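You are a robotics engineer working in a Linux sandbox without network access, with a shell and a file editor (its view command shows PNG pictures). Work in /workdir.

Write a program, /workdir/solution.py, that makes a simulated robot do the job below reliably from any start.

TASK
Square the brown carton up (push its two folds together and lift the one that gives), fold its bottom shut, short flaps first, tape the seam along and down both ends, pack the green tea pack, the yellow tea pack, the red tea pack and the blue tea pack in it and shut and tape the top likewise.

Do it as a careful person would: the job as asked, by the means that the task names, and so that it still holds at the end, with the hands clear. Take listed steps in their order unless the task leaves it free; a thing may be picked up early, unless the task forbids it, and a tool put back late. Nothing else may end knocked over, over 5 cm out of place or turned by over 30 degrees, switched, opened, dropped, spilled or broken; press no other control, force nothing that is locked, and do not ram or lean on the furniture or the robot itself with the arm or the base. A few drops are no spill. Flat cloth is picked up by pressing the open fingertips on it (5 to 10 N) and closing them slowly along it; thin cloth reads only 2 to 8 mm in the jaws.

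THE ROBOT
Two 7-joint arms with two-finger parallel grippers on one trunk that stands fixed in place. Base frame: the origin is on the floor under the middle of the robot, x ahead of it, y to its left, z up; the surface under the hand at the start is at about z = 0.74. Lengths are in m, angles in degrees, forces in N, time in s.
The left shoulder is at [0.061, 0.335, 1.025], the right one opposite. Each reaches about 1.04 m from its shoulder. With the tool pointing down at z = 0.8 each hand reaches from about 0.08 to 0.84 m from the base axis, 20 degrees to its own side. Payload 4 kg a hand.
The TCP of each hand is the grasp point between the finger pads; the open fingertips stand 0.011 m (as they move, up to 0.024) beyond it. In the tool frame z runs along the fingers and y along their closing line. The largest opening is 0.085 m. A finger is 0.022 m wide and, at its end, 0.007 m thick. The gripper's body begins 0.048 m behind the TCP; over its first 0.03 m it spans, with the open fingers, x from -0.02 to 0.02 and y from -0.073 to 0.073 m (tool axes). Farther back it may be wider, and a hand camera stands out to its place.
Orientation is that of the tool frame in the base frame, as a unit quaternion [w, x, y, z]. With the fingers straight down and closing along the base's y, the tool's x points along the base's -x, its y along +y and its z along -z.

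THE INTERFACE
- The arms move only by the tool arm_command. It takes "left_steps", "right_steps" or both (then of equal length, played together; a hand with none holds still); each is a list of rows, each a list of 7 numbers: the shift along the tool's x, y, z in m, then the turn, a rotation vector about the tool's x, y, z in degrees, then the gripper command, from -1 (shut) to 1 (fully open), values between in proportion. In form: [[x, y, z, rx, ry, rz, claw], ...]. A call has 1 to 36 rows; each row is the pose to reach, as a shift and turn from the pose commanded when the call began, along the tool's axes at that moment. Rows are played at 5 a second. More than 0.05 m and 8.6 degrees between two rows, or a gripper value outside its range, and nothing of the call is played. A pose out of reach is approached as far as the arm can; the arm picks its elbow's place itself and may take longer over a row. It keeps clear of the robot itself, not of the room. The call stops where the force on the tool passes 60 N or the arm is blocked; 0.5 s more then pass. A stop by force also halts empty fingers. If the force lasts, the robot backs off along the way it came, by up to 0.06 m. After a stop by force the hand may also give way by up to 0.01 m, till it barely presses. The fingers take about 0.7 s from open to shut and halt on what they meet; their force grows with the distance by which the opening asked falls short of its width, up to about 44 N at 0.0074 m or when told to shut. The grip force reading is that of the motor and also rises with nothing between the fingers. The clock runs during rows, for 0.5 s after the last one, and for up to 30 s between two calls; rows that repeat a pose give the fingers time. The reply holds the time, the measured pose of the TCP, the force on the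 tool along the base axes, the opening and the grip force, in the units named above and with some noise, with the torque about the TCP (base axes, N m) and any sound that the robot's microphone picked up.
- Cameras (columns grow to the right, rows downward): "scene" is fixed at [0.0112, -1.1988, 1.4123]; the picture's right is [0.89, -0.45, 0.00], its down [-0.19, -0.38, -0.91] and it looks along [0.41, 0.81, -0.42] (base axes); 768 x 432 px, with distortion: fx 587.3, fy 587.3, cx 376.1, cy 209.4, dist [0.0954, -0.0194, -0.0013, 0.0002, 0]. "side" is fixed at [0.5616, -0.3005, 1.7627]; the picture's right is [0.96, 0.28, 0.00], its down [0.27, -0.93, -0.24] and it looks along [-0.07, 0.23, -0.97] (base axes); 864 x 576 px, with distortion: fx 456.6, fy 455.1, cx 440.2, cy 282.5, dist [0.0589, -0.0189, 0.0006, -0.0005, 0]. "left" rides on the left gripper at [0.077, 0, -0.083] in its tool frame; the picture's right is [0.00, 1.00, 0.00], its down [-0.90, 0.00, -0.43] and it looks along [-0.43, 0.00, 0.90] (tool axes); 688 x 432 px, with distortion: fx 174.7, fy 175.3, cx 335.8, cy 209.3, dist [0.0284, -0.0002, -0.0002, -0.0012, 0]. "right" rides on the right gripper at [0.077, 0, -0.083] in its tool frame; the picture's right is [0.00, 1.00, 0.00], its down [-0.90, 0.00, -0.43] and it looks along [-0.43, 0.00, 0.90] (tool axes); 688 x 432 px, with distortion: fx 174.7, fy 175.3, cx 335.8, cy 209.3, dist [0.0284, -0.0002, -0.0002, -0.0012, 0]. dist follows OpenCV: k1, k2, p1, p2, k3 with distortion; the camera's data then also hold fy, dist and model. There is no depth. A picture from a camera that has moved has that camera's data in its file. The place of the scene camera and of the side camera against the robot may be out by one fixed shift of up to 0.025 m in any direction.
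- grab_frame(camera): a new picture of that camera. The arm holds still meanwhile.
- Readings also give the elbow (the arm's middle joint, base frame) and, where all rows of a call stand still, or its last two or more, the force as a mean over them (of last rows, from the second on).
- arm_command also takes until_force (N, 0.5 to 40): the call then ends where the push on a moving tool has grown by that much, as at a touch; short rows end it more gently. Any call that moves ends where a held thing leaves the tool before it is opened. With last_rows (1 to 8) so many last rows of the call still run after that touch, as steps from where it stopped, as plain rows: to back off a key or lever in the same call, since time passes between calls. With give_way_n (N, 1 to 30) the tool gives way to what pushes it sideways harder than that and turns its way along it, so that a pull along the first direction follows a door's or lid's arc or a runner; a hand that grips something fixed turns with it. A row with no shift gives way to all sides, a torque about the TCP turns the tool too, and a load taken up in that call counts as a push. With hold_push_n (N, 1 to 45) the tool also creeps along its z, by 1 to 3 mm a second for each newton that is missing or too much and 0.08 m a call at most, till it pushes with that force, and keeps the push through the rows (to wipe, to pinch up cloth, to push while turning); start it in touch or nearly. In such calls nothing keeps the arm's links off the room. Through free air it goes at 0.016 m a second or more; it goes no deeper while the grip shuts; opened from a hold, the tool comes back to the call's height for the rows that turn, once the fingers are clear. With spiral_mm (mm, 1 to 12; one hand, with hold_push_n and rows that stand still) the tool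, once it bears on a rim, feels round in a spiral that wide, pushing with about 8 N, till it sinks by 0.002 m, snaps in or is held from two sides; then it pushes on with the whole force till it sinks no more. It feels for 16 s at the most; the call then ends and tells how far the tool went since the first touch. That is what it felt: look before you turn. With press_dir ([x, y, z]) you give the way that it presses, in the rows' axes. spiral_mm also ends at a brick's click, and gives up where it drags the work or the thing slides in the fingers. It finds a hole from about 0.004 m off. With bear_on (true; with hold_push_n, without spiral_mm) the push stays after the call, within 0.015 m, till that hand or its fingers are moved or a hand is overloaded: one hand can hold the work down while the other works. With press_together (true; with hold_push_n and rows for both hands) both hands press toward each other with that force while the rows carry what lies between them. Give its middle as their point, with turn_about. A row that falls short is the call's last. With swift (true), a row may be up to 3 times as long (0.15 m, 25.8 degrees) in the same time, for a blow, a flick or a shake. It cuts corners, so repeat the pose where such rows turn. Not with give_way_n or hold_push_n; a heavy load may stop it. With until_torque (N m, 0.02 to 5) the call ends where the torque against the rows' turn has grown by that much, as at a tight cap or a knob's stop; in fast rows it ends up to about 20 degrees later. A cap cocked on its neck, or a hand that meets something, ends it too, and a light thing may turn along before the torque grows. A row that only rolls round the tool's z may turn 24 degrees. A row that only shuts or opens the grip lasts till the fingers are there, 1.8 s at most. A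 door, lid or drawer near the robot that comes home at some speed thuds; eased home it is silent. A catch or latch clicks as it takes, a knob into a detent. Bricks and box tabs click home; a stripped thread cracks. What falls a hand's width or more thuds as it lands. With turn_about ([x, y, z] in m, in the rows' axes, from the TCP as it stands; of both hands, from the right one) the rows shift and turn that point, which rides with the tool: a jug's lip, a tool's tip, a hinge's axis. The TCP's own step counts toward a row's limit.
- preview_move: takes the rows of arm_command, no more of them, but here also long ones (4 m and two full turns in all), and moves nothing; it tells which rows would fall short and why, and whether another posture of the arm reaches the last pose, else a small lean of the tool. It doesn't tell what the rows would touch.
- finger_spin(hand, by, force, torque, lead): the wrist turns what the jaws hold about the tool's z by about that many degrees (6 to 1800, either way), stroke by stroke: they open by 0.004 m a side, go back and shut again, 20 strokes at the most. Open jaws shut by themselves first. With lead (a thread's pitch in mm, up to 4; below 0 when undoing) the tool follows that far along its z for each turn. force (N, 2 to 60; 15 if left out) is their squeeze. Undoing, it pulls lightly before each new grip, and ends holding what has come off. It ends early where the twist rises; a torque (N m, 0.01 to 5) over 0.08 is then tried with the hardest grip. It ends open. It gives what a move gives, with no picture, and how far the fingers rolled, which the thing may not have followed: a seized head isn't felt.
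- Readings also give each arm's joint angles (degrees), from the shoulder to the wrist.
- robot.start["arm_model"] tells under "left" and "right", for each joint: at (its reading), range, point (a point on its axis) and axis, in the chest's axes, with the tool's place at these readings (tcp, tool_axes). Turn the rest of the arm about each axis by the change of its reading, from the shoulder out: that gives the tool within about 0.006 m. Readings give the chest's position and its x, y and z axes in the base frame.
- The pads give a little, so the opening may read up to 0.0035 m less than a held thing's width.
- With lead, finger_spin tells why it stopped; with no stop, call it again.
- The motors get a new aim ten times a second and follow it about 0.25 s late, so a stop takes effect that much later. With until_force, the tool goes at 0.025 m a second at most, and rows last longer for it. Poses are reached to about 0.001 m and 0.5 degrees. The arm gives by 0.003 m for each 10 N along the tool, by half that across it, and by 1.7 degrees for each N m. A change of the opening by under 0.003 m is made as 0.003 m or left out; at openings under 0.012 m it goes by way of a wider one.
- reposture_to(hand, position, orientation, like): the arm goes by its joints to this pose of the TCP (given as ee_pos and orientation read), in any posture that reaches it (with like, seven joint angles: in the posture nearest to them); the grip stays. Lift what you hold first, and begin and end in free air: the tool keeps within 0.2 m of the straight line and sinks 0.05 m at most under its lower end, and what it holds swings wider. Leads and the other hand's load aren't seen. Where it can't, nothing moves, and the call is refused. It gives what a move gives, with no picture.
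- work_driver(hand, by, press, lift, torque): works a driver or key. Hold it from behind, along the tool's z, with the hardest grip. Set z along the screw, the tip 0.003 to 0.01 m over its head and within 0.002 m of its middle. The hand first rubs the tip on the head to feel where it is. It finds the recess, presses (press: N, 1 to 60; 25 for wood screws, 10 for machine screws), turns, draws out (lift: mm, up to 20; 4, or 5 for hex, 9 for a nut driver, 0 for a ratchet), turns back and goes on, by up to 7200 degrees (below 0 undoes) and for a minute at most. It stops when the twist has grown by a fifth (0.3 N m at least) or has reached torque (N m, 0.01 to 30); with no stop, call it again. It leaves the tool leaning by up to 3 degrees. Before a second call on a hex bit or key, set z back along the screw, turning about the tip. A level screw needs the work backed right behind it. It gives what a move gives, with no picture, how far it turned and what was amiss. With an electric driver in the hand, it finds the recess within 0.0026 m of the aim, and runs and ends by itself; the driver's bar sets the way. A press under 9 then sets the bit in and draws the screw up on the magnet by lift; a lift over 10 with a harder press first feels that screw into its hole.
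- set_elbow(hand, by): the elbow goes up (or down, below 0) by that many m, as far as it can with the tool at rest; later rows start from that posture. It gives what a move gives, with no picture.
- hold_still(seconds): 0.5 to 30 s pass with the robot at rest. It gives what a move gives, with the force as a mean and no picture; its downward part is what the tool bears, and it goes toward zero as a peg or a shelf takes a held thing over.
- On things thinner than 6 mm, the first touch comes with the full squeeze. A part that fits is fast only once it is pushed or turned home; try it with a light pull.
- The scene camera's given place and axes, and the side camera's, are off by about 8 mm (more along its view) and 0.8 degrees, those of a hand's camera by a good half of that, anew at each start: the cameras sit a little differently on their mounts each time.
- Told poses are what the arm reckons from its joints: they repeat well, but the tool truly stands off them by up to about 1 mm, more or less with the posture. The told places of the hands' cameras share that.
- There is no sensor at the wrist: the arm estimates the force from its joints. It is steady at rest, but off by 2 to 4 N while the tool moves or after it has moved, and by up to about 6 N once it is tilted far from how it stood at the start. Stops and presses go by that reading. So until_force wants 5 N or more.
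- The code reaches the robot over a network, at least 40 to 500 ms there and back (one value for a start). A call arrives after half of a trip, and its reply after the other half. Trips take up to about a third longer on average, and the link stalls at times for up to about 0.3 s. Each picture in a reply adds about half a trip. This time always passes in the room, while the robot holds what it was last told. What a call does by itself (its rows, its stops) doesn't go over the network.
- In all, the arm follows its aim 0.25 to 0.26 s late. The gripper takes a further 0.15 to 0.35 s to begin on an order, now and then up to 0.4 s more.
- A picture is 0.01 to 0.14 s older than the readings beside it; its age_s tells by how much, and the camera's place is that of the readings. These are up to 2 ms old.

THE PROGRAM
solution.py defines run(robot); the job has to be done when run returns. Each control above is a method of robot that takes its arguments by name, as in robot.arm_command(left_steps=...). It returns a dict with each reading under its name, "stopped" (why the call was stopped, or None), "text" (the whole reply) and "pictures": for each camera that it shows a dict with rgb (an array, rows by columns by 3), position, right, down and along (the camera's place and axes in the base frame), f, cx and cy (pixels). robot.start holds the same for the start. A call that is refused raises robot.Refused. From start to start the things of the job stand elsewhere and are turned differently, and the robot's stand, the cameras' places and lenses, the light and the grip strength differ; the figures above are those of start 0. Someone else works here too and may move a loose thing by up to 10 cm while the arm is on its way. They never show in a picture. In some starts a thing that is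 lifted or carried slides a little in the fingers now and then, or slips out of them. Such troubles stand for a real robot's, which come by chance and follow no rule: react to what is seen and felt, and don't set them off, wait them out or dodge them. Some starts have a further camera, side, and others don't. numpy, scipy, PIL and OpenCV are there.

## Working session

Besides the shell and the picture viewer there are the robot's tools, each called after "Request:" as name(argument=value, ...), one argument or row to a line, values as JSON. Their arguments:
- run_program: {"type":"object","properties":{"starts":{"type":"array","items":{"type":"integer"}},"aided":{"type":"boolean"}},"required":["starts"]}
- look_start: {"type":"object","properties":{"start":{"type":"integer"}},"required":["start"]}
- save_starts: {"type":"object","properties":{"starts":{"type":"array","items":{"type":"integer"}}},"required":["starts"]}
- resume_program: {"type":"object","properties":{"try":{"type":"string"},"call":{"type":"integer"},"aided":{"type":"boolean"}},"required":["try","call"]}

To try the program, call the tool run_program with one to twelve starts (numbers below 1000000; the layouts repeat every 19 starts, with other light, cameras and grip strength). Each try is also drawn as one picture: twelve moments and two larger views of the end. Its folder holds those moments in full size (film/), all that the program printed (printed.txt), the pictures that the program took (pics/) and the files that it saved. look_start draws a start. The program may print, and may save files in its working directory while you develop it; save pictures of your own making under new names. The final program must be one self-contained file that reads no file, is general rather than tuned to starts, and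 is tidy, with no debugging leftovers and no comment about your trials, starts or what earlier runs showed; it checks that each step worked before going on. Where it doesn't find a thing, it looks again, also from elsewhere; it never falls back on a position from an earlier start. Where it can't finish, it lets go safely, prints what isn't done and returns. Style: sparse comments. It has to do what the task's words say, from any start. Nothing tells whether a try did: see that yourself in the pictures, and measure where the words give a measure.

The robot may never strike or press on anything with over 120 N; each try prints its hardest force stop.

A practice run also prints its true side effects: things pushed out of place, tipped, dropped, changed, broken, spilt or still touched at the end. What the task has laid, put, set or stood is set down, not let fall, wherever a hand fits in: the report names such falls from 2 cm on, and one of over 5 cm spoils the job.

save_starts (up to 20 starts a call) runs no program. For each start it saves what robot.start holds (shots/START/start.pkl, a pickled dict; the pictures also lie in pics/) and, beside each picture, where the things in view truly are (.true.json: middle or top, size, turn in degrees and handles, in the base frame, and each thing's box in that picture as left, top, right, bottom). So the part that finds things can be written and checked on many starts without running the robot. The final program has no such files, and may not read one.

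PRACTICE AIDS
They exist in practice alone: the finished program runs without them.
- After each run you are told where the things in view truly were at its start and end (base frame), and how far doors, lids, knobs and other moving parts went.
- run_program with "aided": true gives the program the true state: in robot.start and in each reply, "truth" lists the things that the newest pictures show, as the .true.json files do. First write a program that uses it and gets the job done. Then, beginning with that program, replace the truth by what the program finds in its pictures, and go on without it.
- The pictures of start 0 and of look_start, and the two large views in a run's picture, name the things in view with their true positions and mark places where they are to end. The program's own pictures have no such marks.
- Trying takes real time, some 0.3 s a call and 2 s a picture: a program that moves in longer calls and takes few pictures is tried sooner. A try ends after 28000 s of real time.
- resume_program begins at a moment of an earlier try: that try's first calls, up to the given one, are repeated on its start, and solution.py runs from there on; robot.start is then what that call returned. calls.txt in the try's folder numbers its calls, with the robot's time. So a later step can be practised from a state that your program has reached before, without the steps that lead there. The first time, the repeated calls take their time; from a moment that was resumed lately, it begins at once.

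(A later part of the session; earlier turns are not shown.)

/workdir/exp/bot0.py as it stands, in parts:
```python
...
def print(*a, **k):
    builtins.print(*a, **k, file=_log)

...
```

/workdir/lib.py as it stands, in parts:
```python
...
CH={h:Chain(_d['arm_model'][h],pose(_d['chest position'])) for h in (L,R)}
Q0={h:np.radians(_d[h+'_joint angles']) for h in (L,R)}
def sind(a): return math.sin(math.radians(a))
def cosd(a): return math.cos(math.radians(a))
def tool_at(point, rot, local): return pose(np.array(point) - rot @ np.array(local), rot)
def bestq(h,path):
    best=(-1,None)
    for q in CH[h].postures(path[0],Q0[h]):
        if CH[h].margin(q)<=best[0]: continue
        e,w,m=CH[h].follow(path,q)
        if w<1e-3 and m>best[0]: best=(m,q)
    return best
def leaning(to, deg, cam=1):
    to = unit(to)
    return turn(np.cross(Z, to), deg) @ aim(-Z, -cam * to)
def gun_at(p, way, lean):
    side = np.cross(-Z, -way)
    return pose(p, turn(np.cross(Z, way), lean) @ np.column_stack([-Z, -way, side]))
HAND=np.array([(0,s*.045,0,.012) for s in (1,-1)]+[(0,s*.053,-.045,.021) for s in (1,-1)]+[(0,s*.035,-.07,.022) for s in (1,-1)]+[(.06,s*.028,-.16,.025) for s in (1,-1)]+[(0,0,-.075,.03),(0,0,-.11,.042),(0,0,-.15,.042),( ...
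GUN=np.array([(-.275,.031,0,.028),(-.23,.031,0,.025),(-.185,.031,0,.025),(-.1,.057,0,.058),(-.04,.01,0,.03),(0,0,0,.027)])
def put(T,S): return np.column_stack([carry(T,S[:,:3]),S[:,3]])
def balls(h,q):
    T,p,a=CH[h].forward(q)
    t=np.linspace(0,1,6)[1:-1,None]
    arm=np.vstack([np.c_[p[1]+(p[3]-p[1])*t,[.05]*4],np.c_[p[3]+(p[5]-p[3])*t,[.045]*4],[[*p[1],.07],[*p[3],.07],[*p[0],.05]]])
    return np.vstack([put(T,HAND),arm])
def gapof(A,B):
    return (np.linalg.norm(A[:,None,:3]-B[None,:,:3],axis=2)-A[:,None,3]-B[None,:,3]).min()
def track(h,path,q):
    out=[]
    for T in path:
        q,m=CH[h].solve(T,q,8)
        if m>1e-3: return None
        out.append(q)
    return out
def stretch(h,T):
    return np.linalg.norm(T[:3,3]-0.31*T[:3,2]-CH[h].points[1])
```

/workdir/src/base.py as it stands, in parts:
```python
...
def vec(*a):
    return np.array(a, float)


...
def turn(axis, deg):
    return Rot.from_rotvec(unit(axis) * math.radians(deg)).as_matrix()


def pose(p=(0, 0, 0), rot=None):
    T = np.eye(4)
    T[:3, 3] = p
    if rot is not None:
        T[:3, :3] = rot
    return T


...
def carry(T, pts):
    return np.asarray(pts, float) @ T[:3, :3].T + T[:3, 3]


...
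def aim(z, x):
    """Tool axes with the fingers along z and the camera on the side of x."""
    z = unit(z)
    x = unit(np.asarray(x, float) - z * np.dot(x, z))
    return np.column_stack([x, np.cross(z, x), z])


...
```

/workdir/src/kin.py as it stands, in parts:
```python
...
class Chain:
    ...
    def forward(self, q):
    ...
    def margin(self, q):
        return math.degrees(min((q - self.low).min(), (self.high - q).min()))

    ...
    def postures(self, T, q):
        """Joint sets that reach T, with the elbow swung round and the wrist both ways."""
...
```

```bash
cd /workdir && cat exp/bot0.py && cat lib.py && cat mk lg py
```

```text
import pickle, json, builtins
_log = open('log.txt', 'w', buffering=1)
def print(*a, **k):
    builtins.print(*a, **k, file=_log)

np.set_printoptions(precision=4, suppress=True, linewidth=170)

class Bot:
    def __init__(self, robot):
        self.robot = robot
        self.last = robot.start
        self.cmd = {h: self.at(h) for h in (L, R)}
        self.gap = {h: min(0.085, self.last[h + "_finger_gap"]) * (self.last[h + "_grasp_force"] < 20) for h in (L, R)}
        self.n = 0
        self.truth = {}
        self.note(self.last)

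    def note(self, r):
        for t in r.get("truth", None) or []:
            if isinstance(t, dict):
                self.truth["tape gun" if t["name"].endswith("tape gun") else t["name"]] = t

    def at(self, h):
        w, x, y, z = self.last[h + "_orientation"]
        return pose(self.last[h + "_ee_pos"], Rot.from_quat([x, y, z, w]).as_matrix())

    def force(self, h):
        return np.array(self.last[h + "_wrist_force"])

    def show(self, tag="", hands=(L, R)):
        r = self.last
        for h in hands:
            print(f"[{r['clock']:.1f}] {tag}", h[0], np.array(r[h + "_ee_pos"]), "err", np.round(1000 * (np.array(r[h + "_ee_pos"]) - self.cmd[h][:3, 3]), 1), "%.1fdeg" % apart(self.at(h), self.cmd[h])[1], "F", r[h + "_wrist_force"], "T", r[h + "_torque"], "gap", r[h + "_finger_gap"], r[h + "_grasp_force"], "q", np.round(r[h + "_joint angles"]))
        for l in r["text"].split("\n"):
            if not l.startswith(("left_", "right_", "chest", "clock", "stops so")) and "allow a turn" not in l and "stopped in" not in l and "out of reach" not in l:
                print("    >", l)

    def go(self, left=None, right=None, lgap=None, rgap=None, speed=0.2, spin=40, rows=1, **kw):
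        """Each of left/right: a pose or a list of poses (equal length)."""
        way = {L: left, R: right}
        way = {h: (w if isinstance(w, list) else [w]) for h, w in way.items() if w is not None}
        for h, g in ((L, lgap), (R, rgap)):
            if g is not None:
                self.gap[h] = g
                if h not in way:
                    way[h] = [self.cmd[h]]
        m = max(len(w) for w in way.values())
        way = {h: w + [w[-1]] * (m - len(w)) for h, w in way.items()}
        path = {h: [] for h in way}
        prev = dict(self.cmd)
        for i in range(m):
            n = rows
            for h in way:
                d, a = apart(prev[h], way[h][i])
                n = max(n, math.ceil(d / (speed / 5) - 1e-6), math.ceil(a / (spin / 5) - 1e-6))
            for h in way:
                path[h] += [blend(prev[h], way[h][i], (k + 1) / n) for k in range(n)]
                prev[h] = way[h][i]
        total = len(next(iter(path.values())))
        a = 0
        while a < total:
            args = dict(kw)
            for h in path:
                back = inv(self.cmd[h])
                out = []
                for T in path[h][a:a + 36]:
                    D = back @ T
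                    out.append([*map(float, D[:3, 3]), *map(float, np.degrees(rotvec(D[:3, :3]))), float(np.clip(self.gap[h] / 0.085 * 2 - 1, -1, 1))])
                args[h + "_steps"] = out
            self.last = self.robot.arm_command(**args)
            self.note(self.last)
            for h in path:
                self.cmd[h] = path[h][a:a + 36][-1]
            why = self.last["stopped"]
            if why or "hold_push_n" in kw or "give_way_n" in kw or "out of reach" in self.last["text"]:
                print("  cut:", (why or "")[:190], [l[:200] for l in self.last["text"].split("\n") if "out of reach" in l])
                for h in path:
                    self.cmd[h] = self.at(h)
                if why and "left the tool" in why:
                    a += int(why.split()[3])
                    a = min(a, total - 1)
                    return self.go(**{h: path[h][a:] for h in path}, speed=speed * 1.01, spin=spin * 1.001, **kw)
                if why or "out of reach" in self.last["text"]:
                    return False
            a += 36
        return True

    def look(self, cam, name=None):
        r = self.robot.grab_frame(camera=cam)
        self.note(r)
        p = r["pictures"][cam]
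        self.n += 1
        pickle.dump(dict(p, truth=r.get("truth"), cam=cam, hands={h: self.at(h) for h in (L, R)}, gaps={h: self.last[h + "_finger_gap"] for h in (L, R)}), open(f"v_{name or self.n}.pkl", "wb"))
        return p

CAM_P = vec(0.077, 0, -0.083)
CAM_R = np.column_stack([vec(0, 1, 0), unit(vec(-0.903, 0, -0.43)), unit(vec(-0.43, 0, 0.903))])

def view_pose(eye, target, down):
    z = unit(np.array(target) - eye)
    y = unit(np.array(down) - z * np.dot(down, z))
    C = pose(eye, np.column_stack([np.cross(y, z), y, z]))
    return C @ inv(pose(CAM_P, CAM_R))

def state(b, tag="", cams=("side",)):
    b.truth = {k: t for k, t in b.truth.items() if k == "tape gun"}
    for c in cams:
        b.look(c, f"{b.n:03d}{c}")
    s = []
    for k, t in b.truth.items():
        if "now" in t:
            s.append("".join(w[0] for w in k.split()[2:]) + "=%.0f" % t["now"])
        elif k == "brown carton":
            s.append(f"@{t['centre']} yaw {t['yaw']} tilt {t['tilt']}")
        elif not any(w in k for w in ("tea pack", "inside", "leaflet", "tape gun")):
            s.append("\n        " + str(t))
    print("  STATE", tag, b.n - 1, " ".join(sorted(s, reverse=True)))

def carton_frame(b):
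    t = b.truth["brown carton"]
    return pose((t["centre"][0], t["centre"][1], 0.74), turn(Z, t["yaw"]))

def sind(a): return math.sin(math.radians(a))
def cosd(a): return math.cos(math.radians(a))

def tool_at(point, rot, local):
    return pose(np.array(point) - rot @ np.array(local), rot)

def chains(robot):
    m = robot.start.get("arm_model") or ARM_MODEL
    chest = pose(robot.start["chest position"], np.array(robot.start["chest axes"]).T)
    return {h: Chain(m[h], chest) for h in (L, R)}

def resample(A, path, n):
    full = [A] + path
    out = []
    for k in range(1, n + 1):
        s = k * len(path) / n
        i = min(int(s), len(path) - 1)
        out.append(blend(full[i], full[i + 1], s - i))
    return out

def travel(b, left=None, right=None, **kw):
    if not hasattr(b, "chain"):
        b.chain = chains(b.robot)
    paths = {}
    for h, T in ((L, left), (R, right)):
        if T is None:
            continue
        best = None
        for extra in (0, 1, -1):
            p = swing(b.cmd[h], T, extra)
            if extra and len(p) > 42:
                continue
            q, worst, least = b.chain[h].follow(p, np.radians(b.last[h + "_joint angles"]))
            cost = worst * 10000 + max(0, abs(np.degrees(q[6])) - 120) + len(p) * 0.1
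            if best is None or cost < best[0]:
                best = cost, p, q, worst
        print("  plan", h, np.round(np.degrees(best[2])), "miss %.4f" % best[3])
        paths[h] = best[1]
    n = max(len(p) for p in paths.values())
    return b.go(**{h: resample(b.cmd[h], p, n) for h, p in paths.items()}, speed=0.249, spin=42.9, **kw)

ARM_MODEL = {'left': {'at': [13.86, 22.28, -24.48, 82.77, 9.29, 76.89, 141.15], 'range': [[-175.0, 175.0], [-126.0, 126.0], [-175.0, 175.0], [2.0, 145.0], [-175.0, 175.0], [-117.0, 117.0], [-175.0, 175.0]], 'point': [[0.06, 0.33, -0.1284], [0.0613, 0.3352, 0.0], [0.1402, 0.3223, 0.1947], [0.2139, 0.2982, 0.3904], [0.3684, 0.1659, 0.3443], [0.4487, 0.101, 0.3204], [0.4487, 0.1008, 0.1529]], 'axis': [[0.0, 0.0, -1.0], [0.2395, 0.9709, 0.0], [0.368, -0.0908, 0.9254], [0.5902, 0.7918, -0.1571], [0.7591, -0.6106, -0.2258], [0.6268, 0.7792, 0.0002], [0.0009, -0.0005, -1.0]], 'slides': [False, False, False, False, False, False, False], 'tcp': [0.4488, 0.1007, 0.0109], 'tool_axes': [[-1.0, -0.0007, -0.0009], [-0.0007, 1.0, -0.0005], [0.0009, -0.0005, -1.0]]}, 'right': {'at': [-31.02, 21.29, -72.34, 86.57, 20.39, 86.84, 138.99], 'range': [[-175.0, 175.0], [-126.0, 126.0], [-175.0, 175.0], [2.0, 145.0], [-175.0, 175.0], [-117.0, 117.0], [-175.0, 175.0]], 'point': [[0.06, -0.33, -0.1284], [0.0572, -0.3346, 0.0], [0.1194, -0.3794, 0.196], [0.181, -0.4142, 0.3942], [0.3336, -0.2724, 0.3852], [0.413, -0.2025, 0.3794], [0.4132, -0.2025, 0.212]], 'axis': [[0.0, 0.0, 1.0], [0.5153, 0.857, 0.0], [-0.3112, 0.1871, -0.9317], [-0.6046, 0.7174, 0.346], [-0.7505, -0.6586, 0.0542], [-0.6597, 0.7516, -0.002], [-0.0021, 0.0008, 1.0]], 'slides': [False, False, False, False, False, False, False], 'tcp': [0.4135, -0.2026, 0.0699], 'tool_axes': [[-1.0, -0.0047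, -0.0021], [-0.0047, 1.0, -0.0008], [0.0021, -0.0008, -1.0]]}}

def now(b, tag=""):
    s = []
    for t in b.last["truth"]:
        k = t["name"]
        if "now" in t and k not in ("brown carton back wall",):
            s.append("".join(w[0] for w in k.split()[2:]) + "=%.1f" % t["now"])
        elif k == "brown carton":
            s.append(f"@{t['centre']} yaw {t['yaw']} tilt {t['tilt']}")
    print(f"[{b.last['clock']:.1f}]", tag, " ".join(sorted(s, reverse=True)), "F", b.last["left_wrist_force"], b.last["right_wrist_force"])

def wait(b, s):
    b.last = b.robot.hold_still(seconds=s)
    b.note(b.last)

TH = 0.0035
def tip(gap):
    return float(np.interp(gap, (0, 0.02, 0.05, 0.075, 0.085), (0.024, 0.0238, 0.0205, 0.0144, 0.011)))

def box_frame(b):
    """Centre frame: x along, y to the top, z front to back."""
    th = [t["now"] if "back" not in k else 180 - t["now"] for k, t in b.truth.items() if k.endswith("wall")][0]
    u, n = vec(cosd(th), 0, sind(th)), vec(sind(th), 0, -cosd(th))
    mid = {"front": -0.07 * u - Z * TH / 2, "back": 0.07 * u + Z * TH / 2, "left": -0.1 * X - n * TH / 2, "right": 0.1 * X + n * TH / 2}
    A, B = [], []
    for k, t in b.truth.items():
        w = k.split()
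        if k == "brown carton":
            A.append(mid["front"]); B.append(t["centre"])
        elif k.endswith("wall"):
            A.append(mid[w[2]]); B.append(t["centre"])
        elif k.endswith("flap"):
            A.append(mid[w[2]] + Y * (0.047 if w[2] in (L, R) else 0.0505) * (1 if w[3] == "top" else -1)); B.append(t["pivot"])
    A, B = np.array(A), np.array(B)
    rot = Rot.align_vectors(B - B.mean(0), A - A.mean(0))[0].as_matrix()
    T = pose(B.mean(0) - rot @ A.mean(0), rot)
    print("  box", T[:3, 3], "x", T[:3, 0], "top", T[:3, 1], "fit %.4f" % np.abs(carry(T, A) - B).max())
    return T

def level(T):
    x = unit(T[:3, 0] * (1, 1, 0))
    return pose(T[:3, 3], np.column_stack([x, np.cross(Z, x), Z]))


def dense(A, way):
    out = []
    for B in way:
        d, a = apart(A, B)
        n = max(1, math.ceil(d / 0.05), math.ceil(a / 12))
        out += [blend(A, B, (k + 1) / n) for k in range(n)]
        A = B
    return out

def prepare(b, h, way, gap=None):
    """Bring hand h to way[0] in a posture that can follow the way."""
    if not hasattr(b, "chain"):
        b.chain = chains(b.robot)
    ch = b.chain[h]
    path = dense(way[0], way[1:])
    q0 = np.radians(b.last[h + "_joint angles"])
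    kw = {h[0] + "gap": gap}
    best = (-1, None)
    for extra in (0, 1, -1):
        p = swing(b.cmd[h], way[0], extra)
        if extra and len(p) > 42:
            continue
        q, worst, least = ch.follow(p + path, q0)
        if worst < 1e-3 and least > best[0]:
            best = (least, p)
    print("  prepare", h, "direct margin %.0f" % best[0])
    if best[0] < 6:
        alt = (best[0] + 2, None)
        for q in ch.postures(way[0], q0):
            if ch.margin(q) > alt[0]:
                e, w, m = ch.follow(path, q)
                m = min(m, ch.margin(q))
                if w < 1e-3 and m > alt[0]:
                    alt = (m, q)
        if alt[1] is not None:
            print("  reposture", h, "%.0f" % alt[0], np.round(np.degrees(alt[1])))
            x, y, z, w = Rot.from_matrix(way[0][:3, :3]).as_quat()
            b.last = b.robot.reposture_to(hand=h, position=list(map(float, way[0][:3, 3])), orientation=[w, x, y, z], like=list(map(float, np.degrees(alt[1]))))
            b.cmd[h] = way[0]
            b.show("repost", (h,))
            if gap is not None:
                b.go(**kw)
            return
    b.go(**{h: best[1] or swing(b.cmd[h], way[0])}, speed=0.249, spin=42.9, **kw)

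def roll(b, W, deg, a0, rise, z_at=0.0, squeeze=0.007, tilt=58):
    def hand(s, out, ang, dz):
        rot = turn(X, a0) @ turn(Y, tilt * s) @ aim(-Z, -s * X)
        T = tool_at(vec(s * (0.1035 + out), 0, z_at), rot, (0.011, 0, tip(0.06)))
        return W @ pose((0, 0, dz), turn(X, ang)) @ T
    up = 0.16 * Z
    top = 0.145 + 0.015 - (W[2, 3] - 0.74)
    way = [(0, top * 0.5)] + [(deg * t, top * min(1, 0.5 + 2 * t)) for t in np.linspace(0, 1, 16)[1:]] + [(deg, rise)]
    for h, s in ((L, -1), (R, 1)):
        prepare(b, h, [shifted(hand(s, 0.04, 0, 0), up), hand(s, 0.04, 0, 0)] + [hand(s, 0, *w) for w in way], 0.06)
    b.go(left=[hand(-1, 0.04, 0, 0), hand(-1, 0.015, 0, 0)], right=[hand(1, 0.04, 0, 0), hand(1, 0.015, 0, 0)]); b.show()
    b.go(left=hand(-1, -squeeze, 0, 0), right=hand(1, -squeeze, 0, 0), speed=0.03); now(b, "squeezed")
    b.go(left=[hand(-1, -squeeze, *w) for w in way], right=[hand(1, -squeeze, *w) for w in way], speed=0.06); now(b, "rolled"); b.show()
    b.go(left=hand(-1, 0.03, deg, rise), right=hand(1, 0.03, deg, rise), speed=0.03)
    b.go(left=shifted(hand(-1, 0.05, deg, rise), up), right=shifted(hand(1, 0.05, deg, rise), up))

def gun_frame(b):
    t = b.truth["tape gun"]
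    return pose((t["centre"][0], t["centre"][1], 0.769), turn(Z, t["yaw"])) @ pose((0.141, -0.049, 0))

def gun_at(p, way, lean):
    """Gun with its roller at p, travelling along way, the handle leaning that way."""
    side = np.cross(-Z, -way)
    return pose(p, turn(np.cross(Z, way), lean) @ np.column_stack([-Z, -way, side]))

def gun_say(b, tag=""):
    print("  GUN", tag, [t for t in b.last["truth"] if "tape" in t["name"]])


def brief(b, tag, h=R):
    r = b.last
    print(f"[{r['clock']:.1f}]", tag, "e", np.round(1000 * (np.array(r[h + "_ee_pos"]) - b.cmd[h][:3, 3]), 1), "%.1fd" % apart(b.at(h), b.cmd[h])[1], "F", r[h + "_wrist_force"], "g", r[h + "_finger_gap"], *[l for l in r["text"].split("\n") if l.startswith("heard")])

def leaning(to, deg, cam=1):
    """Fingers down, the hand leaning toward `to`; camera on the upper side (1) or under (-1)."""
    to = unit(to)
    return turn(np.cross(Z, to), deg) @ aim(-Z, -cam * to)

def take_gun(b, grip, use):
    travel(b, right=view_pose(vec(0.5, -0.55, 1.15), vec(0.5, -0.55, 0.7), -X), rgap=0.085); G = gun_frame(b); print(b.truth["tape gun"])
    T = G @ grip
    back = T @ pose((0, 0, -0.07))
    prepare(b, R, [shifted(back, 0.2 * Z), back, T, shifted(T, 0.3 * Z)] + use, 0.06)
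    b.go(right=[back, T], speed=0.15)
    b.go(rgap=0.0); b.go(rgap=0.0)
    b.go(right=[shifted(T, 0.3 * Z), use[0]]); b.show("up", (R,))
import glob, os, pickle, json
for _f in ['base','kin','cam']:
    exec(open(f'/workdir/src/{_f}.py').read())
np.set_printoptions(precision=4, suppress=True, linewidth=170)
from PIL import Image, ImageDraw
def load(f): return pickle.load(open(f,'rb'))
def plane(v,F,x0,x1,y0,y1,res):
    xs=np.arange(x0,x1,res); ys=np.arange(y1,y0,-res)
    g=np.stack([*np.meshgrid(xs,ys),np.zeros((len(ys),len(xs)))],-1)
    return v.sample(carry(F,g))
def grid(im,x0,x1,y0,y1,res,step=0.01):
    im=im.copy()
    for x in np.arange(np.ceil(x0/step),x1/step):
        for y in np.arange(np.ceil(y0/step),y1/step):
            big=(x%5==0 and y%5==0)
            cv2.circle(im,(int(round((x*step-x0)/res)),int(round((y1-y*step)/res))),2 if big else 1,(0,255,255) if big else (255,255,255),-1)
            if big: cv2.putText(im,f'{x*step*1000:.0f},{y*step*1000:.0f}',(int((x*step-x0)/res)+3,int((y1-y*step)/res)-3),0,0.35,(0,255,255))
    return im
def save(im,f='/workdir/tmp/a.png'): Image.fromarray(np.clip(im,0,255).astype(np.uint8)).save(f)
_d=load('/workdir/shots/0/start.pkl')
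CH={h:Chain(_d['arm_model'][h],pose(_d['chest position'])) for h in (L,R)}
Q0={h:np.radians(_d[h+'_joint angles']) for h in (L,R)}
def sind(a): return math.sin(math.radians(a))
def cosd(a): return math.cos(math.radians(a))
def tool_at(point, rot, local): return pose(np.array(point) - rot @ np.array(local), rot)
def bestq(h,path):
    best=(-1,None)
    for q in CH[h].postures(path[0],Q0[h]):
        if CH[h].margin(q)<=best[0]: continue
        e,w,m=CH[h].follow(path,q)
        if w<1e-3 and m>best[0]: best=(m,q)
    return best
def leaning(to, deg, cam=1):
    to = unit(to)
    return turn(np.cross(Z, to), deg) @ aim(-Z, -cam * to)
def gun_at(p, way, lean):
    side = np.cross(-Z, -way)
    return pose(p, turn(np.cross(Z, way), lean) @ np.column_stack([-Z, -way, side]))
HAND=np.array([(0,s*.045,0,.012) for s in (1,-1)]+[(0,s*.053,-.045,.021) for s in (1,-1)]+[(0,s*.035,-.07,.022) for s in (1,-1)]+[(.06,s*.028,-.16,.025) for s in (1,-1)]+[(0,0,-.075,.03),(0,0,-.11,.042),(0,0,-.15,.042),(0,0,-.19,.04),(0,0,-.23,.04),(0,0,-.27,.045),(0,0,-.31,.055),(.083,0,-.097,.022),(-.045,0,-.115,.027)])
GUN=np.array([(-.275,.031,0,.028),(-.23,.031,0,.025),(-.185,.031,0,.025),(-.1,.057,0,.058),(-.04,.01,0,.03),(0,0,0,.027)])
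def put(T,S): return np.column_stack([carry(T,S[:,:3]),S[:,3]])
def balls(h,q):
    T,p,a=CH[h].forward(q)
    t=np.linspace(0,1,6)[1:-1,None]
    arm=np.vstack([np.c_[p[1]+(p[3]-p[1])*t,[.05]*4],np.c_[p[3]+(p[5]-p[3])*t,[.045]*4],[[*p[1],.07],[*p[3],.07],[*p[0],.05]]])
    return np.vstack([put(T,HAND),arm])
def gapof(A,B):
    return (np.linalg.norm(A[:,None,:3]-B[None,:,:3],axis=2)-A[:,None,3]-B[None,:,3]).min()
def track(h,path,q):
    out=[]
    for T in path:
        q,m=CH[h].solve(T,q,8)
        if m>1e-3: return None
        out.append(q)
    return out
def stretch(h,T):
    return np.linalg.norm(T[:3,3]-0.31*T[:3,2]-CH[h].points[1])
#!/bin/bash
cd /workdir; cat src/base.py src/kin.py src/cam.py exp/bot0.py "$@" > solution.py; python3 -m py_compile solution.py
#!/bin/bash
d=$(ls -d /workdir/runs/* | sort -V | tail -1); ln -sfn $d /workdir/last; echo $d; cut -c1-${1:-200} $d/log.txt | sed -E "s/ [rlfb][tb]f=-?[01](\.[0-9])?\b//g; s/ (rw|bw)=[0-9.]+//g; s/ tilt 90//"
#!/bin/bash
cd /workdir; PYTHONPATH=$PYTHONPATH:/workdir exec python3 "$@"
```

```bash
cd /workdir && for e in 6 7 10 11 12 13; do echo "#### e$e"; cat exp/e$e.py; done; echo '#### t.py'; cat tmp/t.py; ls runs
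```

```text
#### e6

def run(robot):
    b = Bot(robot)
    C = carton_frame(b)
    def lp(x, z, tilt):
        rot = turn(Y, -tilt) @ aim(-Z, X)
        T = tool_at((x, 0, 0), rot, (0.011, 0, 0.0144))
        T[2, 3] += z - carry(T, (-0.011, 0, 0.0144))[2]
        return C @ T
    def rp(x, z, tilt):
        return C @ tool_at((x, 0, z), turn(Y, tilt) @ aim(-Z, X), (-0.011, 0, 0.0144))
    travel(b, left=lp(-0.112, 0.2, 0), right=rp(0.252, 0.2, 0), lgap=0.075, rgap=0.075)
    b.go(left=lp(-0.112, 0.003, 0), right=rp(0.252, 0.003, 0))
    def both(a, back=0):
        s = np.interp(a, (5, 8, 15, 30, 45), (0.022, 0.016, 0.010, 0.005, 0.003))
        sh = 0.13 * (1 - cosd(min(a, 90)))
        return (lp(sh - 0.1 - 0.0035 * sind(a) + s, 0.003, 0),
                rp(sh + 0.1 + 0.14 * cosd(a) + 0.0035 * sind(a) - s, 0.003 + 0.14 * (sind(a) - sind(2)), 0))
    def sweep(f, A):
        P = [f(a) for a in A]
        b.go(left=[p[0] for p in P] if P[0][0] is not None else None, right=[p[1] for p in P], speed=0.05); now(b, A[-1])
    sweep(both, [2]); sweep(both, [3, 4, 5, 6, 8, 10, 12, 15, 20, 25, 30, 35, 40])
    b.go(right=rp(0.03 + 0.25, 0.06, 0), speed=0.05); now(b, "free")
    b.go(left=[lp(-0.08, 0.004, 0), lp(-0.08, 0.1, 0)], right=rp(0.28, 0.2, 0))
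    state(b, "", ("side",))
    def vp(x, z, tilt):
        """x: the pad at the fold, z: the leading tip's height"""
        rot = turn(Y, tilt) @ aim(-Z, Y)
        T = tool_at((x, 0, 0), rot, (0, 0.025, 0.0205 - 0.05 * math.tan(math.radians(max(tilt, 0)))))
        T[2, 3] += z - carry(T, (0, -0.025 - (0.007 if tilt < 0 else 0), 0.0205))[2]
        return C @ T
    def two(a):
        sh = 0.13 * (1 - cosd(max(40, min(a, 90))))
        xl = min(0.02 * cosd(a) / sind(a) - 0.0035 / sind(a), 0.012)
        return lp(sh - 0.1 + xl + np.interp(a, (15, 50), (0.012, 0.004)) - 2 * (0.01 if a < 11 else 0), 0.003, 48), vp(sh + 0.1 + 0.14 * cosd(a) + 0.002 + (0.012 if a < 11 else 0), 0.007 + 0.14 * sind(a) + 0.002, 20)
    l, r = two(10)
    travel(b, left=shifted(l, 0.09 * Z), right=shifted(r, 0.1 * Z), rgap=0.05)
    b.go(left=l, right=r); b.show()
    sweep(two, [11, 13] + list(range(15, 96, 5))); state(b, "", ("side", "scene"))
    def three(a, press=0.004):
        tilt = np.interp(a, (95, 125), (20, -3))
        return None, C @ tool_at((0.13 + 0.1 + 0.14 * cosd(a) + 0.002 - 0.05 / cosd(20), 0, 0.007 + 0.14 * sind(a) - press), turn(Y, tilt) @ aim(-Z, Y), (0, -0.025, 0.0205))
    sweep(three, [97])
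    b.go(left=[shifted(b.cmd[L], C[:3, :3] @ d) for d in (vec(-0.02, 0, 0.015), vec(-0.12, 0, 0.15))]); now(b, "left off")
    for a in range(110, 171, 10):
        sweep(three, [a - 7.5, a - 5, a - 2.5, a])
        if a == 120:
            state(b, "", ("side", "scene"))
        if a > 110 and b.force(R)[2] > 18:
            break
    state(b, "", ("side", "scene"))
    for a in range(a - 10, 95, -10):
        sweep(lambda a: three(a, 0), [a + 5, a])
    b.go(right=shifted(b.cmd[R], 0.05 * Z), speed=0.05); now(b, "free")
    wait(b, 10); now(b, "wait")
    state(b, "", ("side", "scene"))
#### e7

def run(robot):
    b = Bot(robot)
    b.go(right=shifted(b.cmd[R], vec(0, -0.08, 0.05)))
    state(b, "", ("side", "scene"))
    W = level(box_frame(b))
    roll(b, W, -90, 55, 0.1225 + 0.001 - 0.0735)
    state(b, "", ("side", "scene"))
    W = level(box_frame(b))
    def push(s, a, r=0.055):
        tilt = np.interp(a, (0, 60, 90, 135), (45, 25, 15, 10))
        p = vec(s * (0.1018 - r * sind(a) + 0.002 * cosd(a)), 0, 0.047 + r * cosd(a) + 0.002 * sind(a))
        return W @ tool_at(p, turn(Y, tilt * s) @ aim(-Z, s * X), (np.interp(a, (70, 90), (-0.011, 0.011)), 0, tip(0.04)))
    travel(b, left=shifted(push(-1, -20), 0.05 * Z), right=shifted(push(1, -20), 0.05 * Z), lgap=0.04, rgap=0.04)
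    def sweep(A, r=0.055):
        b.go(left=[push(-1, a, r) for a in A], right=[push(1, a, r) for a in A], speed=0.05); now(b, A[-1])
    sweep(range(-20, 46, 5)); sweep(range(50, 91, 5), 0.045); state(b, "", ("scene", "side"))
    sweep(range(90, 10, -10), 0.045); wait(b, 2); now(b, "rest")
    sweep(range(20, 91, 10), 0.045); wait(b, 15); sweep(range(90, 10, -10), 0.045)
    sweep(range(20, 101, 10), 0.045)
    for a in (110, 120, 130, 140):
        sweep([a - 5, a], 0.045)
        if b.force(L)[2] > 12:
            break
    b.show()
    state(b, "", ("scene", "side"))
    b.go(left=shifted(b.cmd[L], 0.1 * Z), right=shifted(b.cmd[R], 0.1 * Z), speed=0.05); now(b, "rest")
    wait(b, 10); now(b, "rest")
    state(b, "", ("scene", "side"))
#### e10

def run(robot):
    b = Bot(robot)
    b.go(left=shifted(b.cmd[L], vec(0, 0.1, 0.05)), right=shifted(b.cmd[R], vec(0, -0.1, 0.05)))
    state(b, "", ("side", "scene"))
    W = level(box_frame(b))
    def push(s, a):
        r = np.interp(a, (20, 90), (0.058, 0.035))
        p = vec(0, s * (0.0718 - r * sind(a) + 0.002 * cosd(a) + 0.008), 0.0505 + r * cosd(a) + 0.002 * sind(a) + 0.005)
        return W @ tool_at(p, leaning((-1, -0.7, 0), 35) if s < 0 else leaning((1, 0.2, 0), 30), (0, 0, tip(0)))
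    mid = lambda z: W @ tool_at((0, 0.03, 0.0488 + z), aim(-Z, Y), (0, 0, 0.011))
    def pinch(a, back=0):
        return W @ about((0, -0.0718, 0.0505), X, -a) @ tool_at((-0.083, -0.0718, 0.0505 + 0.052), leaning(-X, 65), (0, 0, back))
    prepare(b, L, [shifted(pinch(0, 0.07), 0.05 * Z), pinch(0, 0.07), pinch(0), pinch(35), pinch(70)], 0.03)
    prepare(b, R, [mid(0.12), mid(0)], 0.085)
    b.go(right=mid(0.03)); b.go(right=mid(0), speed=0.05); now(b, "short held")
    b.go(left=[pinch(0, 0.07), pinch(0)], speed=0.1); b.go(lgap=0.0); now(b, "pinched")
    for A in (range(2, 13, 2), range(15, 41, 5), range(45, 66, 5)):
        b.go(left=[pinch(a) for a in A]); now(b, A[-1]); b.show("", (L,))
    state(b, "", ("scene", "side"))
    b.go(right=mid(0.12)); now(b, "off")
    def sweep(h, A):
        b.go(**{h: [push(-1 if h == L else 1, a) for a in A]}, speed=0.05); now(b, A[-1])
    prepare(b, R, [shifted(push(1, -20), 0.07 * Z), push(1, -20), push(1, 45), push(1, 90)], 0.0)
    sweep(R, range(-20, 21, 5)); sweep(R, range(25, 46, 5)); sweep(R, range(50, 91, 5))
    b.go(lgap=0.012); b.go(left=pinch(60, 0.06), speed=0.1); now(b, "out")
    prepare(b, L, [shifted(push(-1, 20), 0.03 * Z), push(-1, 45), push(-1, 90)], 0.0)
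    sweep(L, range(20, 91, 5))
    def both(A):
        b.go(left=[push(-1, a) for a in A], right=[push(1, a) for a in A], speed=0.05); now(b, A[-1])
    both([80, 70, 60, 50, 40, 30])
    b.go(left=shifted(b.cmd[L], vec(0, 0.05, 0.08)), right=shifted(b.cmd[R], vec(0, -0.1, 0.1)))
    hold = lambda z: W @ tool_at((-0.06, 0, 0.0523 + z), leaning((-1, 0, 0), 45), (-0.011, 0, tip(0.075)))
    prepare(b, L, [hold(0.08), hold(0)], 0.075)
    b.go(left=hold(0.001), speed=0.05); now(b, "held")
    b.go(left=hold(-0.002), speed=0.05); now(b, "held")
    grip = pose((-0.2, 0.031, 0.0), turn(Y, -55) @ aim(-Z, X))
    g = lambda x, z, lean: W @ gun_at((x, 0, z), -X, lean) @ grip
    take_gun(b, grip, [g(0.16, 0.0, -15), g(0.11, 0.06, -15), g(0, 0.06, 0)])
    state(b, "", ("scene", "side", "right", "left"))
#### e11

def run(robot):
    b = Bot(robot)
    b.truth["tape gun"] = {'centre': [0.602, -0.511, 0.769], 'yaw': 7.0}
    W = pose((0.482, -0.2908, 0.8613), turn(Z, -99))
    b.go(left=shifted(b.cmd[L], -0.018 * Z), speed=0.03); now(b, "held")
    grip = pose((-0.2, 0.031, 0.0), turn(Y, -55) @ aim(-Z, X))
    g = lambda x, z, lean: W @ gun_at((x, 0, z), -X, lean) @ grip
    take_gun(b, grip, [g(0.16, 0.06, -15), g(0.16, 0.0, -15), g(0.11, 0.06, -15), g(0, 0.06, 0)])
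    state(b, "", ("scene", "side", "right", "left"))
#### e12

def run(robot):
    b = Bot(robot)
    b.cmd[L] = shifted(b.cmd[L], -0.01 * Z)
    W = pose((0.4825, -0.2908, 0.8613), turn(Z, -99))
    grip = pose((-0.205, 0.031, 0.0), turn(Y, -55) @ aim(-Z, X))
    g = lambda x, z, lean: W @ gun_at((x, -0.003, z), -X, lean) @ grip
    def at(x, z, lean, tag=None):
        b.go(right=g(x, z, lean), speed=0.04, spin=20)
        brief(b, f"{x} {z} {lean}")
        if tag:
            b.look("left", tag + "l"); b.look("right", tag + "r")
    at(0.13, 0.005, -15); at(0.104, 0.005, -15)
    at(0.104, 0.045, -15); at(0.104, 0.058, -15); at(0.102, 0.063, -15, "a"); at(0.092, 0.063, -15); at(0.08, 0.061, -15); at(0.05, 0.060, -15, "b"); at(0.01, 0.060, -15, "c")
    now(b)
    for k in range(3):
        b.go(left=shifted(b.cmd[L], 0.01 * Z), speed=0.03); now(b, "left up")
    b.go(left=shifted(b.cmd[L], -0.03 * Z), speed=0.03); now(b, "left down")
    for z in (0.064, 0.068, 0.072, 0.078, 0.085, 0.095, 0.11):
        at(0.01, z, -15, "d" if z == 0.078 else None)
    b.look("left", "el")
    b.go(left=shifted(b.cmd[L], 0.06 * Z), speed=0.03); now(b, "left up")
    b.look("side", "f"); b.look("left", "g"); print([t["name"] for t in b.last["truth"] if "carton" not in t["name"]])
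#### e13

def run(robot):
    b = Bot(robot)
    W = pose((0.4825, -0.2908, 0.8613), turn(Z, -99))
    grip = pose((-0.207, 0.031, 0.0), turn(Y, -55) @ aim(-Z, X))
    g = lambda x, z, lean: W @ gun_at((x, 0.002, z), -X, lean) @ grip
    def at(x, z, lean, tag=None, cam="left", speed=0.04):
        b.go(right=g(x, z, lean), speed=speed, spin=35)
        brief(b, f"{x} {z} {lean}")
        if tag:
            b.look(cam, tag)
    at(-0.005, 0.08, -30, speed=0.15); at(-0.005, 0.058, -30)
    for lean in (-45, -60, -75):
        at(0.06, 0.085, lean, speed=0.15)
        for z in (0.074, 0.070, 0.066, 0.062, 0.056):
            at(0.06, z, lean, f"{-lean}" if z == 0.056 else None, "right")
    at(0.06, 0.09, -75, "z")
#### t.py
from lib import *
import sys
zc=float(sys.argv[1])
for psi in (90,110,130,150,170,190):
  for beta in (0,20,45):
    row=[]
    for x,y in ((0.45,-0.3),(0.45,-0.17),(0.49,-0.23),(0.53,-0.3),(0.53,-0.17)):
        W=pose((x,y,zc),turn(Z,psi-180))
        grip=pose((-0.195,0.031,0),turn(Y,-beta)@aim(-Z,X))
        P=[(0.115,0.005,-5),(0.11,0.063,-5),(0.07,0.063,10),(0.03,0.063,25),(-0.01,0.063,38),(-0.06,0.063,45),(-0.11,0.063,50),(-0.115,0.005,50)]
        path=[W@gun_at((a,0,b),-X,l)@grip for a,b,l in P]
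        row.append("%3d (%.2f %.2f)"%(bestq(R,path)[0],min(stretch(R,T) for T in path),max(stretch(R,T) for T in path)))
    print(zc,psi,'b',beta,*row)
002_start12
003_start12
004_start0
005_start0
006_start0
007_start0
008_start18
009_start18
010_start18
011_start18
012_start18
013_start0
014_start0
015_start0
016_start0
017_start0
018_start18
019_start18
020_start18
021_start18
022_start18
023_start18
024_start18
025_start18
```

View /workdir/start0/pics/000_scene.png

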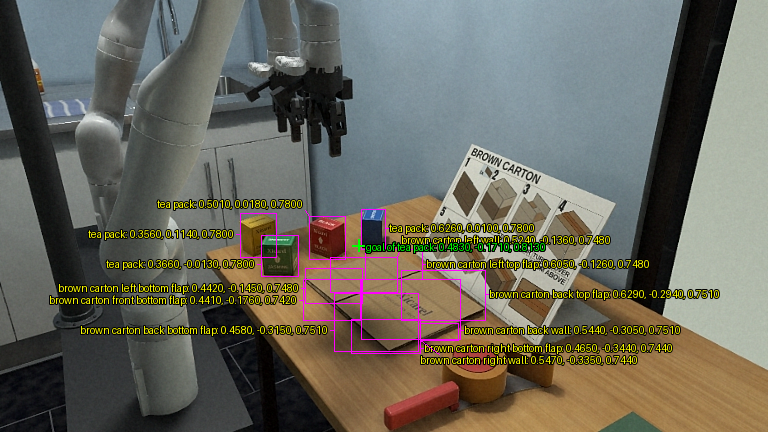

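View /workdir/start0/pics/000_side.png

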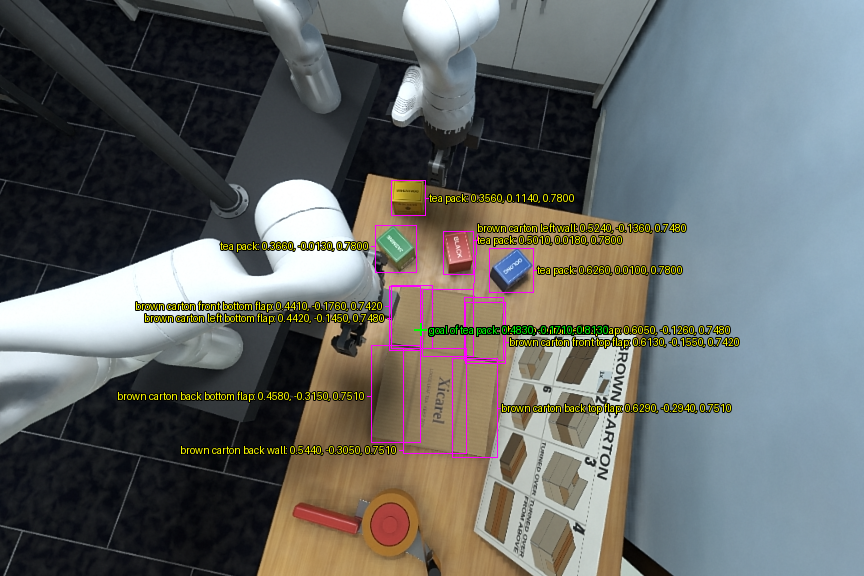

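```bash
cd /workdir && cat > tmp/t2.py <<'EOF'
from lib import *
import sys
zc=float(sys.argv[1])
POLE=np.array([(0,0,z,0.035) for z in np.arange(0.9,1.6,0.04)])
SH=HAND.copy(); SH[:2,1]=[.005,-.005]; SH[2:4,1]=[.025,-.025]
def lballs(q):
    B=balls(L,q); T=CH[L].forward(q)[0]; B[:len(SH)]=put(T,SH); return B
for psi in (80,95,110):
  for x,y in ((0.45,-0.3),(0.45,-0.2),(0.49,-0.25),(0.53,-0.3),(0.53,-0.2)):
    beta=45
    W=pose((x,y,zc),turn(Z,psi-180))
    grip=pose((-0.195,0.031,0),turn(Y,-beta)@aim(-Z,X))
    P=[(0.115,0.005,-10),(0.11,0.063,-10),(0.06,0.063,0),(0.0,0.063,5),(-0.04,0.063,20),(-0.08,0.063,35),(-0.11,0.063,48),(-0.115,0.005,48)]
    G=[W@gun_at((a,0,b),-X,l) for a,b,l in P]
    path=[g@grip for g in G]
    opts=[]
    for q in CH[R].postures(path[0],Q0[R]):
        qs=track(R,path,q)
        if qs is None: continue
        m=min(CH[R].margin(k) for k in qs)
        if m>5: opts.append((m,qs))
    if not opts: print(psi,x,y,'no right'); continue
    opts=sorted(opts,key=lambda o:-o[0])[:8:2]
    RB=[np.vstack([np.vstack([balls(R,qs[i]),put(G[i],GUN)]) for i in (6,7)]) for m,qs in opts]
    best=(-1,)
    for xb in (-0.03,0.03):
      for az in (30,60,90):
        for lean in (20,40,60):
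            to=vec(cosd(az),sind(az),0)
            T=tool_at(carry(W,(xb,0.055,0.054)),leaning(to,lean),(0,0,0.024))
            if stretch(L,T)>0.715: continue
            for q in CH[L].postures(T,Q0[L])[::2]:
                if CH[L].margin(q)<5: continue
                B=lballs(q)
                for (m,qs),rb in zip(opts,RB):
                    c=gapof(B[6:],rb)
                    if c>best[0]: best=(c,xb,az,lean,round(m),round(CH[L].margin(q)),round(gapof(rb,POLE),3),np.round(CH[L].forward(q)[1][3],2),np.round(CH[R].forward(qs[-1])[1][3],2))
    print(psi,x,y,'clear %.3f'%best[0],*best[1:])
EOF
(./py tmp/t2.py 0.8613 > tmp/o1.txt &  ./py tmp/t2.py 0.792 > tmp/o2.txt; wait); cat tmp/o1.txt; echo; cat tmp/o2.txt
```

```text
80 0.45 -0.3 clear -0.004 -0.03 60 60 14 13 0.008 [0.43 0.15 0.95] [ 0.1  -0.04  1.33]
80 0.45 -0.2 clear 0.011 0.03 90 20 8 14 0.038 [ 0.21 -0.05  1.13] [ 0.14 -0.01  1.28]
80 0.49 -0.25 clear -0.004 -0.03 60 60 15 11 0.016 [0.45 0.17 0.96] [ 0.12 -0.    1.28]
80 0.53 -0.3 clear -0.029 0.03 90 40 22 33 0.051 [0.29 0.   1.15] [ 0.15 -0.03  1.3 ]
80 0.53 -0.2 clear -0.029 0.03 90 40 17 6 0.046 [ 0.31 -0.01  1.01] [0.15 0.03 1.22]
95 0.45 -0.3 clear 0.025 -0.03 60 60 22 41 -0.035 [0.43 0.19 1.18] [-0.01 -0.07  1.35]
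95 0.45 -0.2 clear 0.039 0.03 60 60 17 27 -0.059 [0.47 0.25 0.96] [ 0.03 -0.03  1.32]
95 0.49 -0.25 clear 0.025 -0.03 60 60 25 36 -0.075 [0.44 0.21 1.16] [-0.01  0.08  0.98]
95 0.53 -0.3 clear -0.025 0.03 90 60 31 9 -0.03 [0.44 0.22 1.18] [ 0.05 -0.05  1.34]
95 0.53 -0.2 clear 0.024 -0.03 60 60 27 26 -0.071 [0.46 0.25 1.12] [0.03 0.01 1.27]
110 0.45 -0.3 clear 0.049 -0.03 60 60 19 27 -0.067 [0.47 0.23 0.96] [-0.18  0.01  1.04]
110 0.45 -0.2 clear 0.073 0.03 60 60 24 27 -0.051 [0.47 0.26 0.96] [-0.05 -0.09  1.36]
110 0.49 -0.25 clear 0.049 -0.03 60 60 26 24 -0.037 [0.46 0.23 0.95] [-0.16  0.02  1.1 ]
110 0.53 -0.3 clear 0.019 0.03 90 40 26 24 -0.065 [0.44 0.15 1.04] [-0.13  0.02  1.17]
110 0.53 -0.2 clear 0.049 -0.03 60 60 31 33 -0.058 [0.45 0.25 1.16] [-0.04 -0.05  1.32]

80 0.45 -0.3 clear -0.004 -0.03 60 60 6 26 -0.04 [0.46 0.21 0.96] [0.04 0.08 0.93]
80 0.45 -0.2 no right
80 0.49 -0.25 clear 0.011 0.03 90 20 6 26 0.064 [ 0.27 -0.03  1.11] [ 0.17 -0.01  1.28]
80 0.53 -0.3 clear -0.029 0.03 90 40 15 29 0.013 [ 0.29 -0.02  1.03] [0.12 0.03 1.24]
80 0.53 -0.2 clear 0.011 0.03 90 20 8 20 0.052 [ 0.29 -0.01  1.08] [0.16 0.04 1.2 ]
95 0.45 -0.3 clear 0.025 -0.03 60 60 12 25 -0.075 [0.46 0.23 0.95] [-0.02 -0.02  1.3 ]
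95 0.45 -0.2 clear 0.039 0.03 60 60 8 38 -0.017 [0.48 0.28 1.05] [ 0.08 -0.02  1.31]
95 0.49 -0.25 clear 0.025 -0.03 60 60 17 26 -0.035 [0.47 0.25 0.96] [ 0.07 -0.02  1.31]
95 0.53 -0.3 clear -0.013 0.03 90 40 21 16 -0.065 [0.42 0.15 1.15] [0.04 0.   1.28]
95 0.53 -0.2 clear 0.025 -0.03 60 60 12 25 0.199 [0.47 0.25 0.95] [ 0.31 -0.09  1.26]
110 0.45 -0.3 clear 0.073 0.03 60 60 8 26 -0.04 [0.43 0.15 1.09] [-0.1  -0.08  1.32]
110 0.45 -0.2 clear 0.073 0.03 60 60 14 49 -0.065 [0.45 0.23 1.15] [-0.06 -0.05  1.31]
110 0.49 -0.25 clear 0.049 -0.03 60 60 16 43 0.066 [0.45 0.23 1.14] [ 0.29 -0.13  1.31]
110 0.53 -0.3 clear 0.019 0.03 90 40 17 24 -0.059 [0.44 0.16 0.99] [-0.12  0.03  1.13]
110 0.53 -0.2 clear 0.049 -0.03 60 60 19 35 0.123 [0.46 0.25 1.12] [ 0.29 -0.11  1.3 ]
```

```bash
cd /workdir && cat > tmp/t3.py <<'EOF'
from lib import *
import sys
zc=float(sys.argv[1])
S=[(x,y) for x in (0.38,0.45,0.52) for y in (-0.35,-0.25,-0.15)]
print(S)
for psi in (180,195,210,225):
  for beta in (10,25,45):
    row=[]
    for x,y in S:
        W=pose((x,y,zc),turn(Z,psi-180))
        grip=pose((-0.19,0.031,0),turn(Y,-beta)@aim(-Z,X))
        P=[(0.115,0.005,-5),(0.11,0.063,-5),(0.07,0.063,0),(0.03,0.063,5),(-0.01,0.063,15),(-0.06,0.063,32),(-0.11,0.063,48),(-0.115,0.005,48)]
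        path=[W@gun_at((a,0,b),-X,l)@grip for a,b,l in P]
        row.append("%3d"%(bestq(R,path)[0]))
    print(zc,psi,'b',beta,*row)
EOF
(./py tmp/t3.py 0.8613 > tmp/o3.txt &  ./py tmp/t3.py 0.792 > tmp/o4.txt; wait); cat tmp/o3.txt; echo; cat tmp/o4.txt
```

```text
[(0.38, -0.35), (0.38, -0.25), (0.38, -0.15), (0.45, -0.35), (0.45, -0.25), (0.45, -0.15), (0.52, -0.35), (0.52, -0.25), (0.52, -0.15)]
0.8613 180 b 10  17  -1  -1  20   3  -1  12  10  -1
0.8613 180 b 25  13  -1  -1  14  -1  -1   3   2  -1
0.8613 180 b 45   9  -1  -1   7  -1  -1  -1  -1  -1
0.8613 195 b 10  17  14  -1   8  21   7  -1   4  17
0.8613 195 b 25  15  11  -1   3  15   0  -1  -1   9
0.8613 195 b 45  12   6  -1   0   8  -1  -1  -1  -1
0.8613 210 b 10   2  20  16  -1   6  16  -1  -1  -1
0.8613 210 b 25   4  16  11  -1   0   9  -1  -1  -1
0.8613 210 b 45   4  13   5  -1  -1   1  -1  -1  -1
0.8613 225 b 10  -1   5  15  -1  -1  -1  -1  -1  -1
0.8613 225 b 25  -1   4  11  -1  -1  -1  -1  -1  -1
0.8613 225 b 45  -1   4   7  -1  -1  -1  -1  -1  -1

[(0.38, -0.35), (0.38, -0.25), (0.38, -0.15), (0.45, -0.35), (0.45, -0.25), (0.45, -0.15), (0.52, -0.35), (0.52, -0.25), (0.52, -0.15)]
0.792 180 b 10  17  -1  -1  20   3  -1  17  10  -1
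0.792 180 b 25  12  -1  -1  13  -1  -1  13   0  -1
0.792 180 b 45   4  -1  -1   2  -1  -1   3  -1  -1
0.792 195 b 10  19  14  -1  11  21   7  -1  10  17
0.792 195 b 25  21   9  -1  10  13  -1  -1   6   7
0.792 195 b 45  19   1  -1  11   3  -1  -1   1  -1
0.792 210 b 10   4  21  16  -1   9  19  -1  -1  -1
0.792 210 b 25   9  22   9  -1   8  17  -1  -1  -1
0.792 210 b 45  14  16   0   1   9   6  -1  -1  -1
0.792 225 b 10  -1   7  18  -1  -1  -1  -1  -1  -1
0.792 225 b 25  -1  10  17  -1  -1  -1  -1  -1  -1
0.792 225 b 45   7  13  17  -1  -1  -1  -1  -1  -1
```

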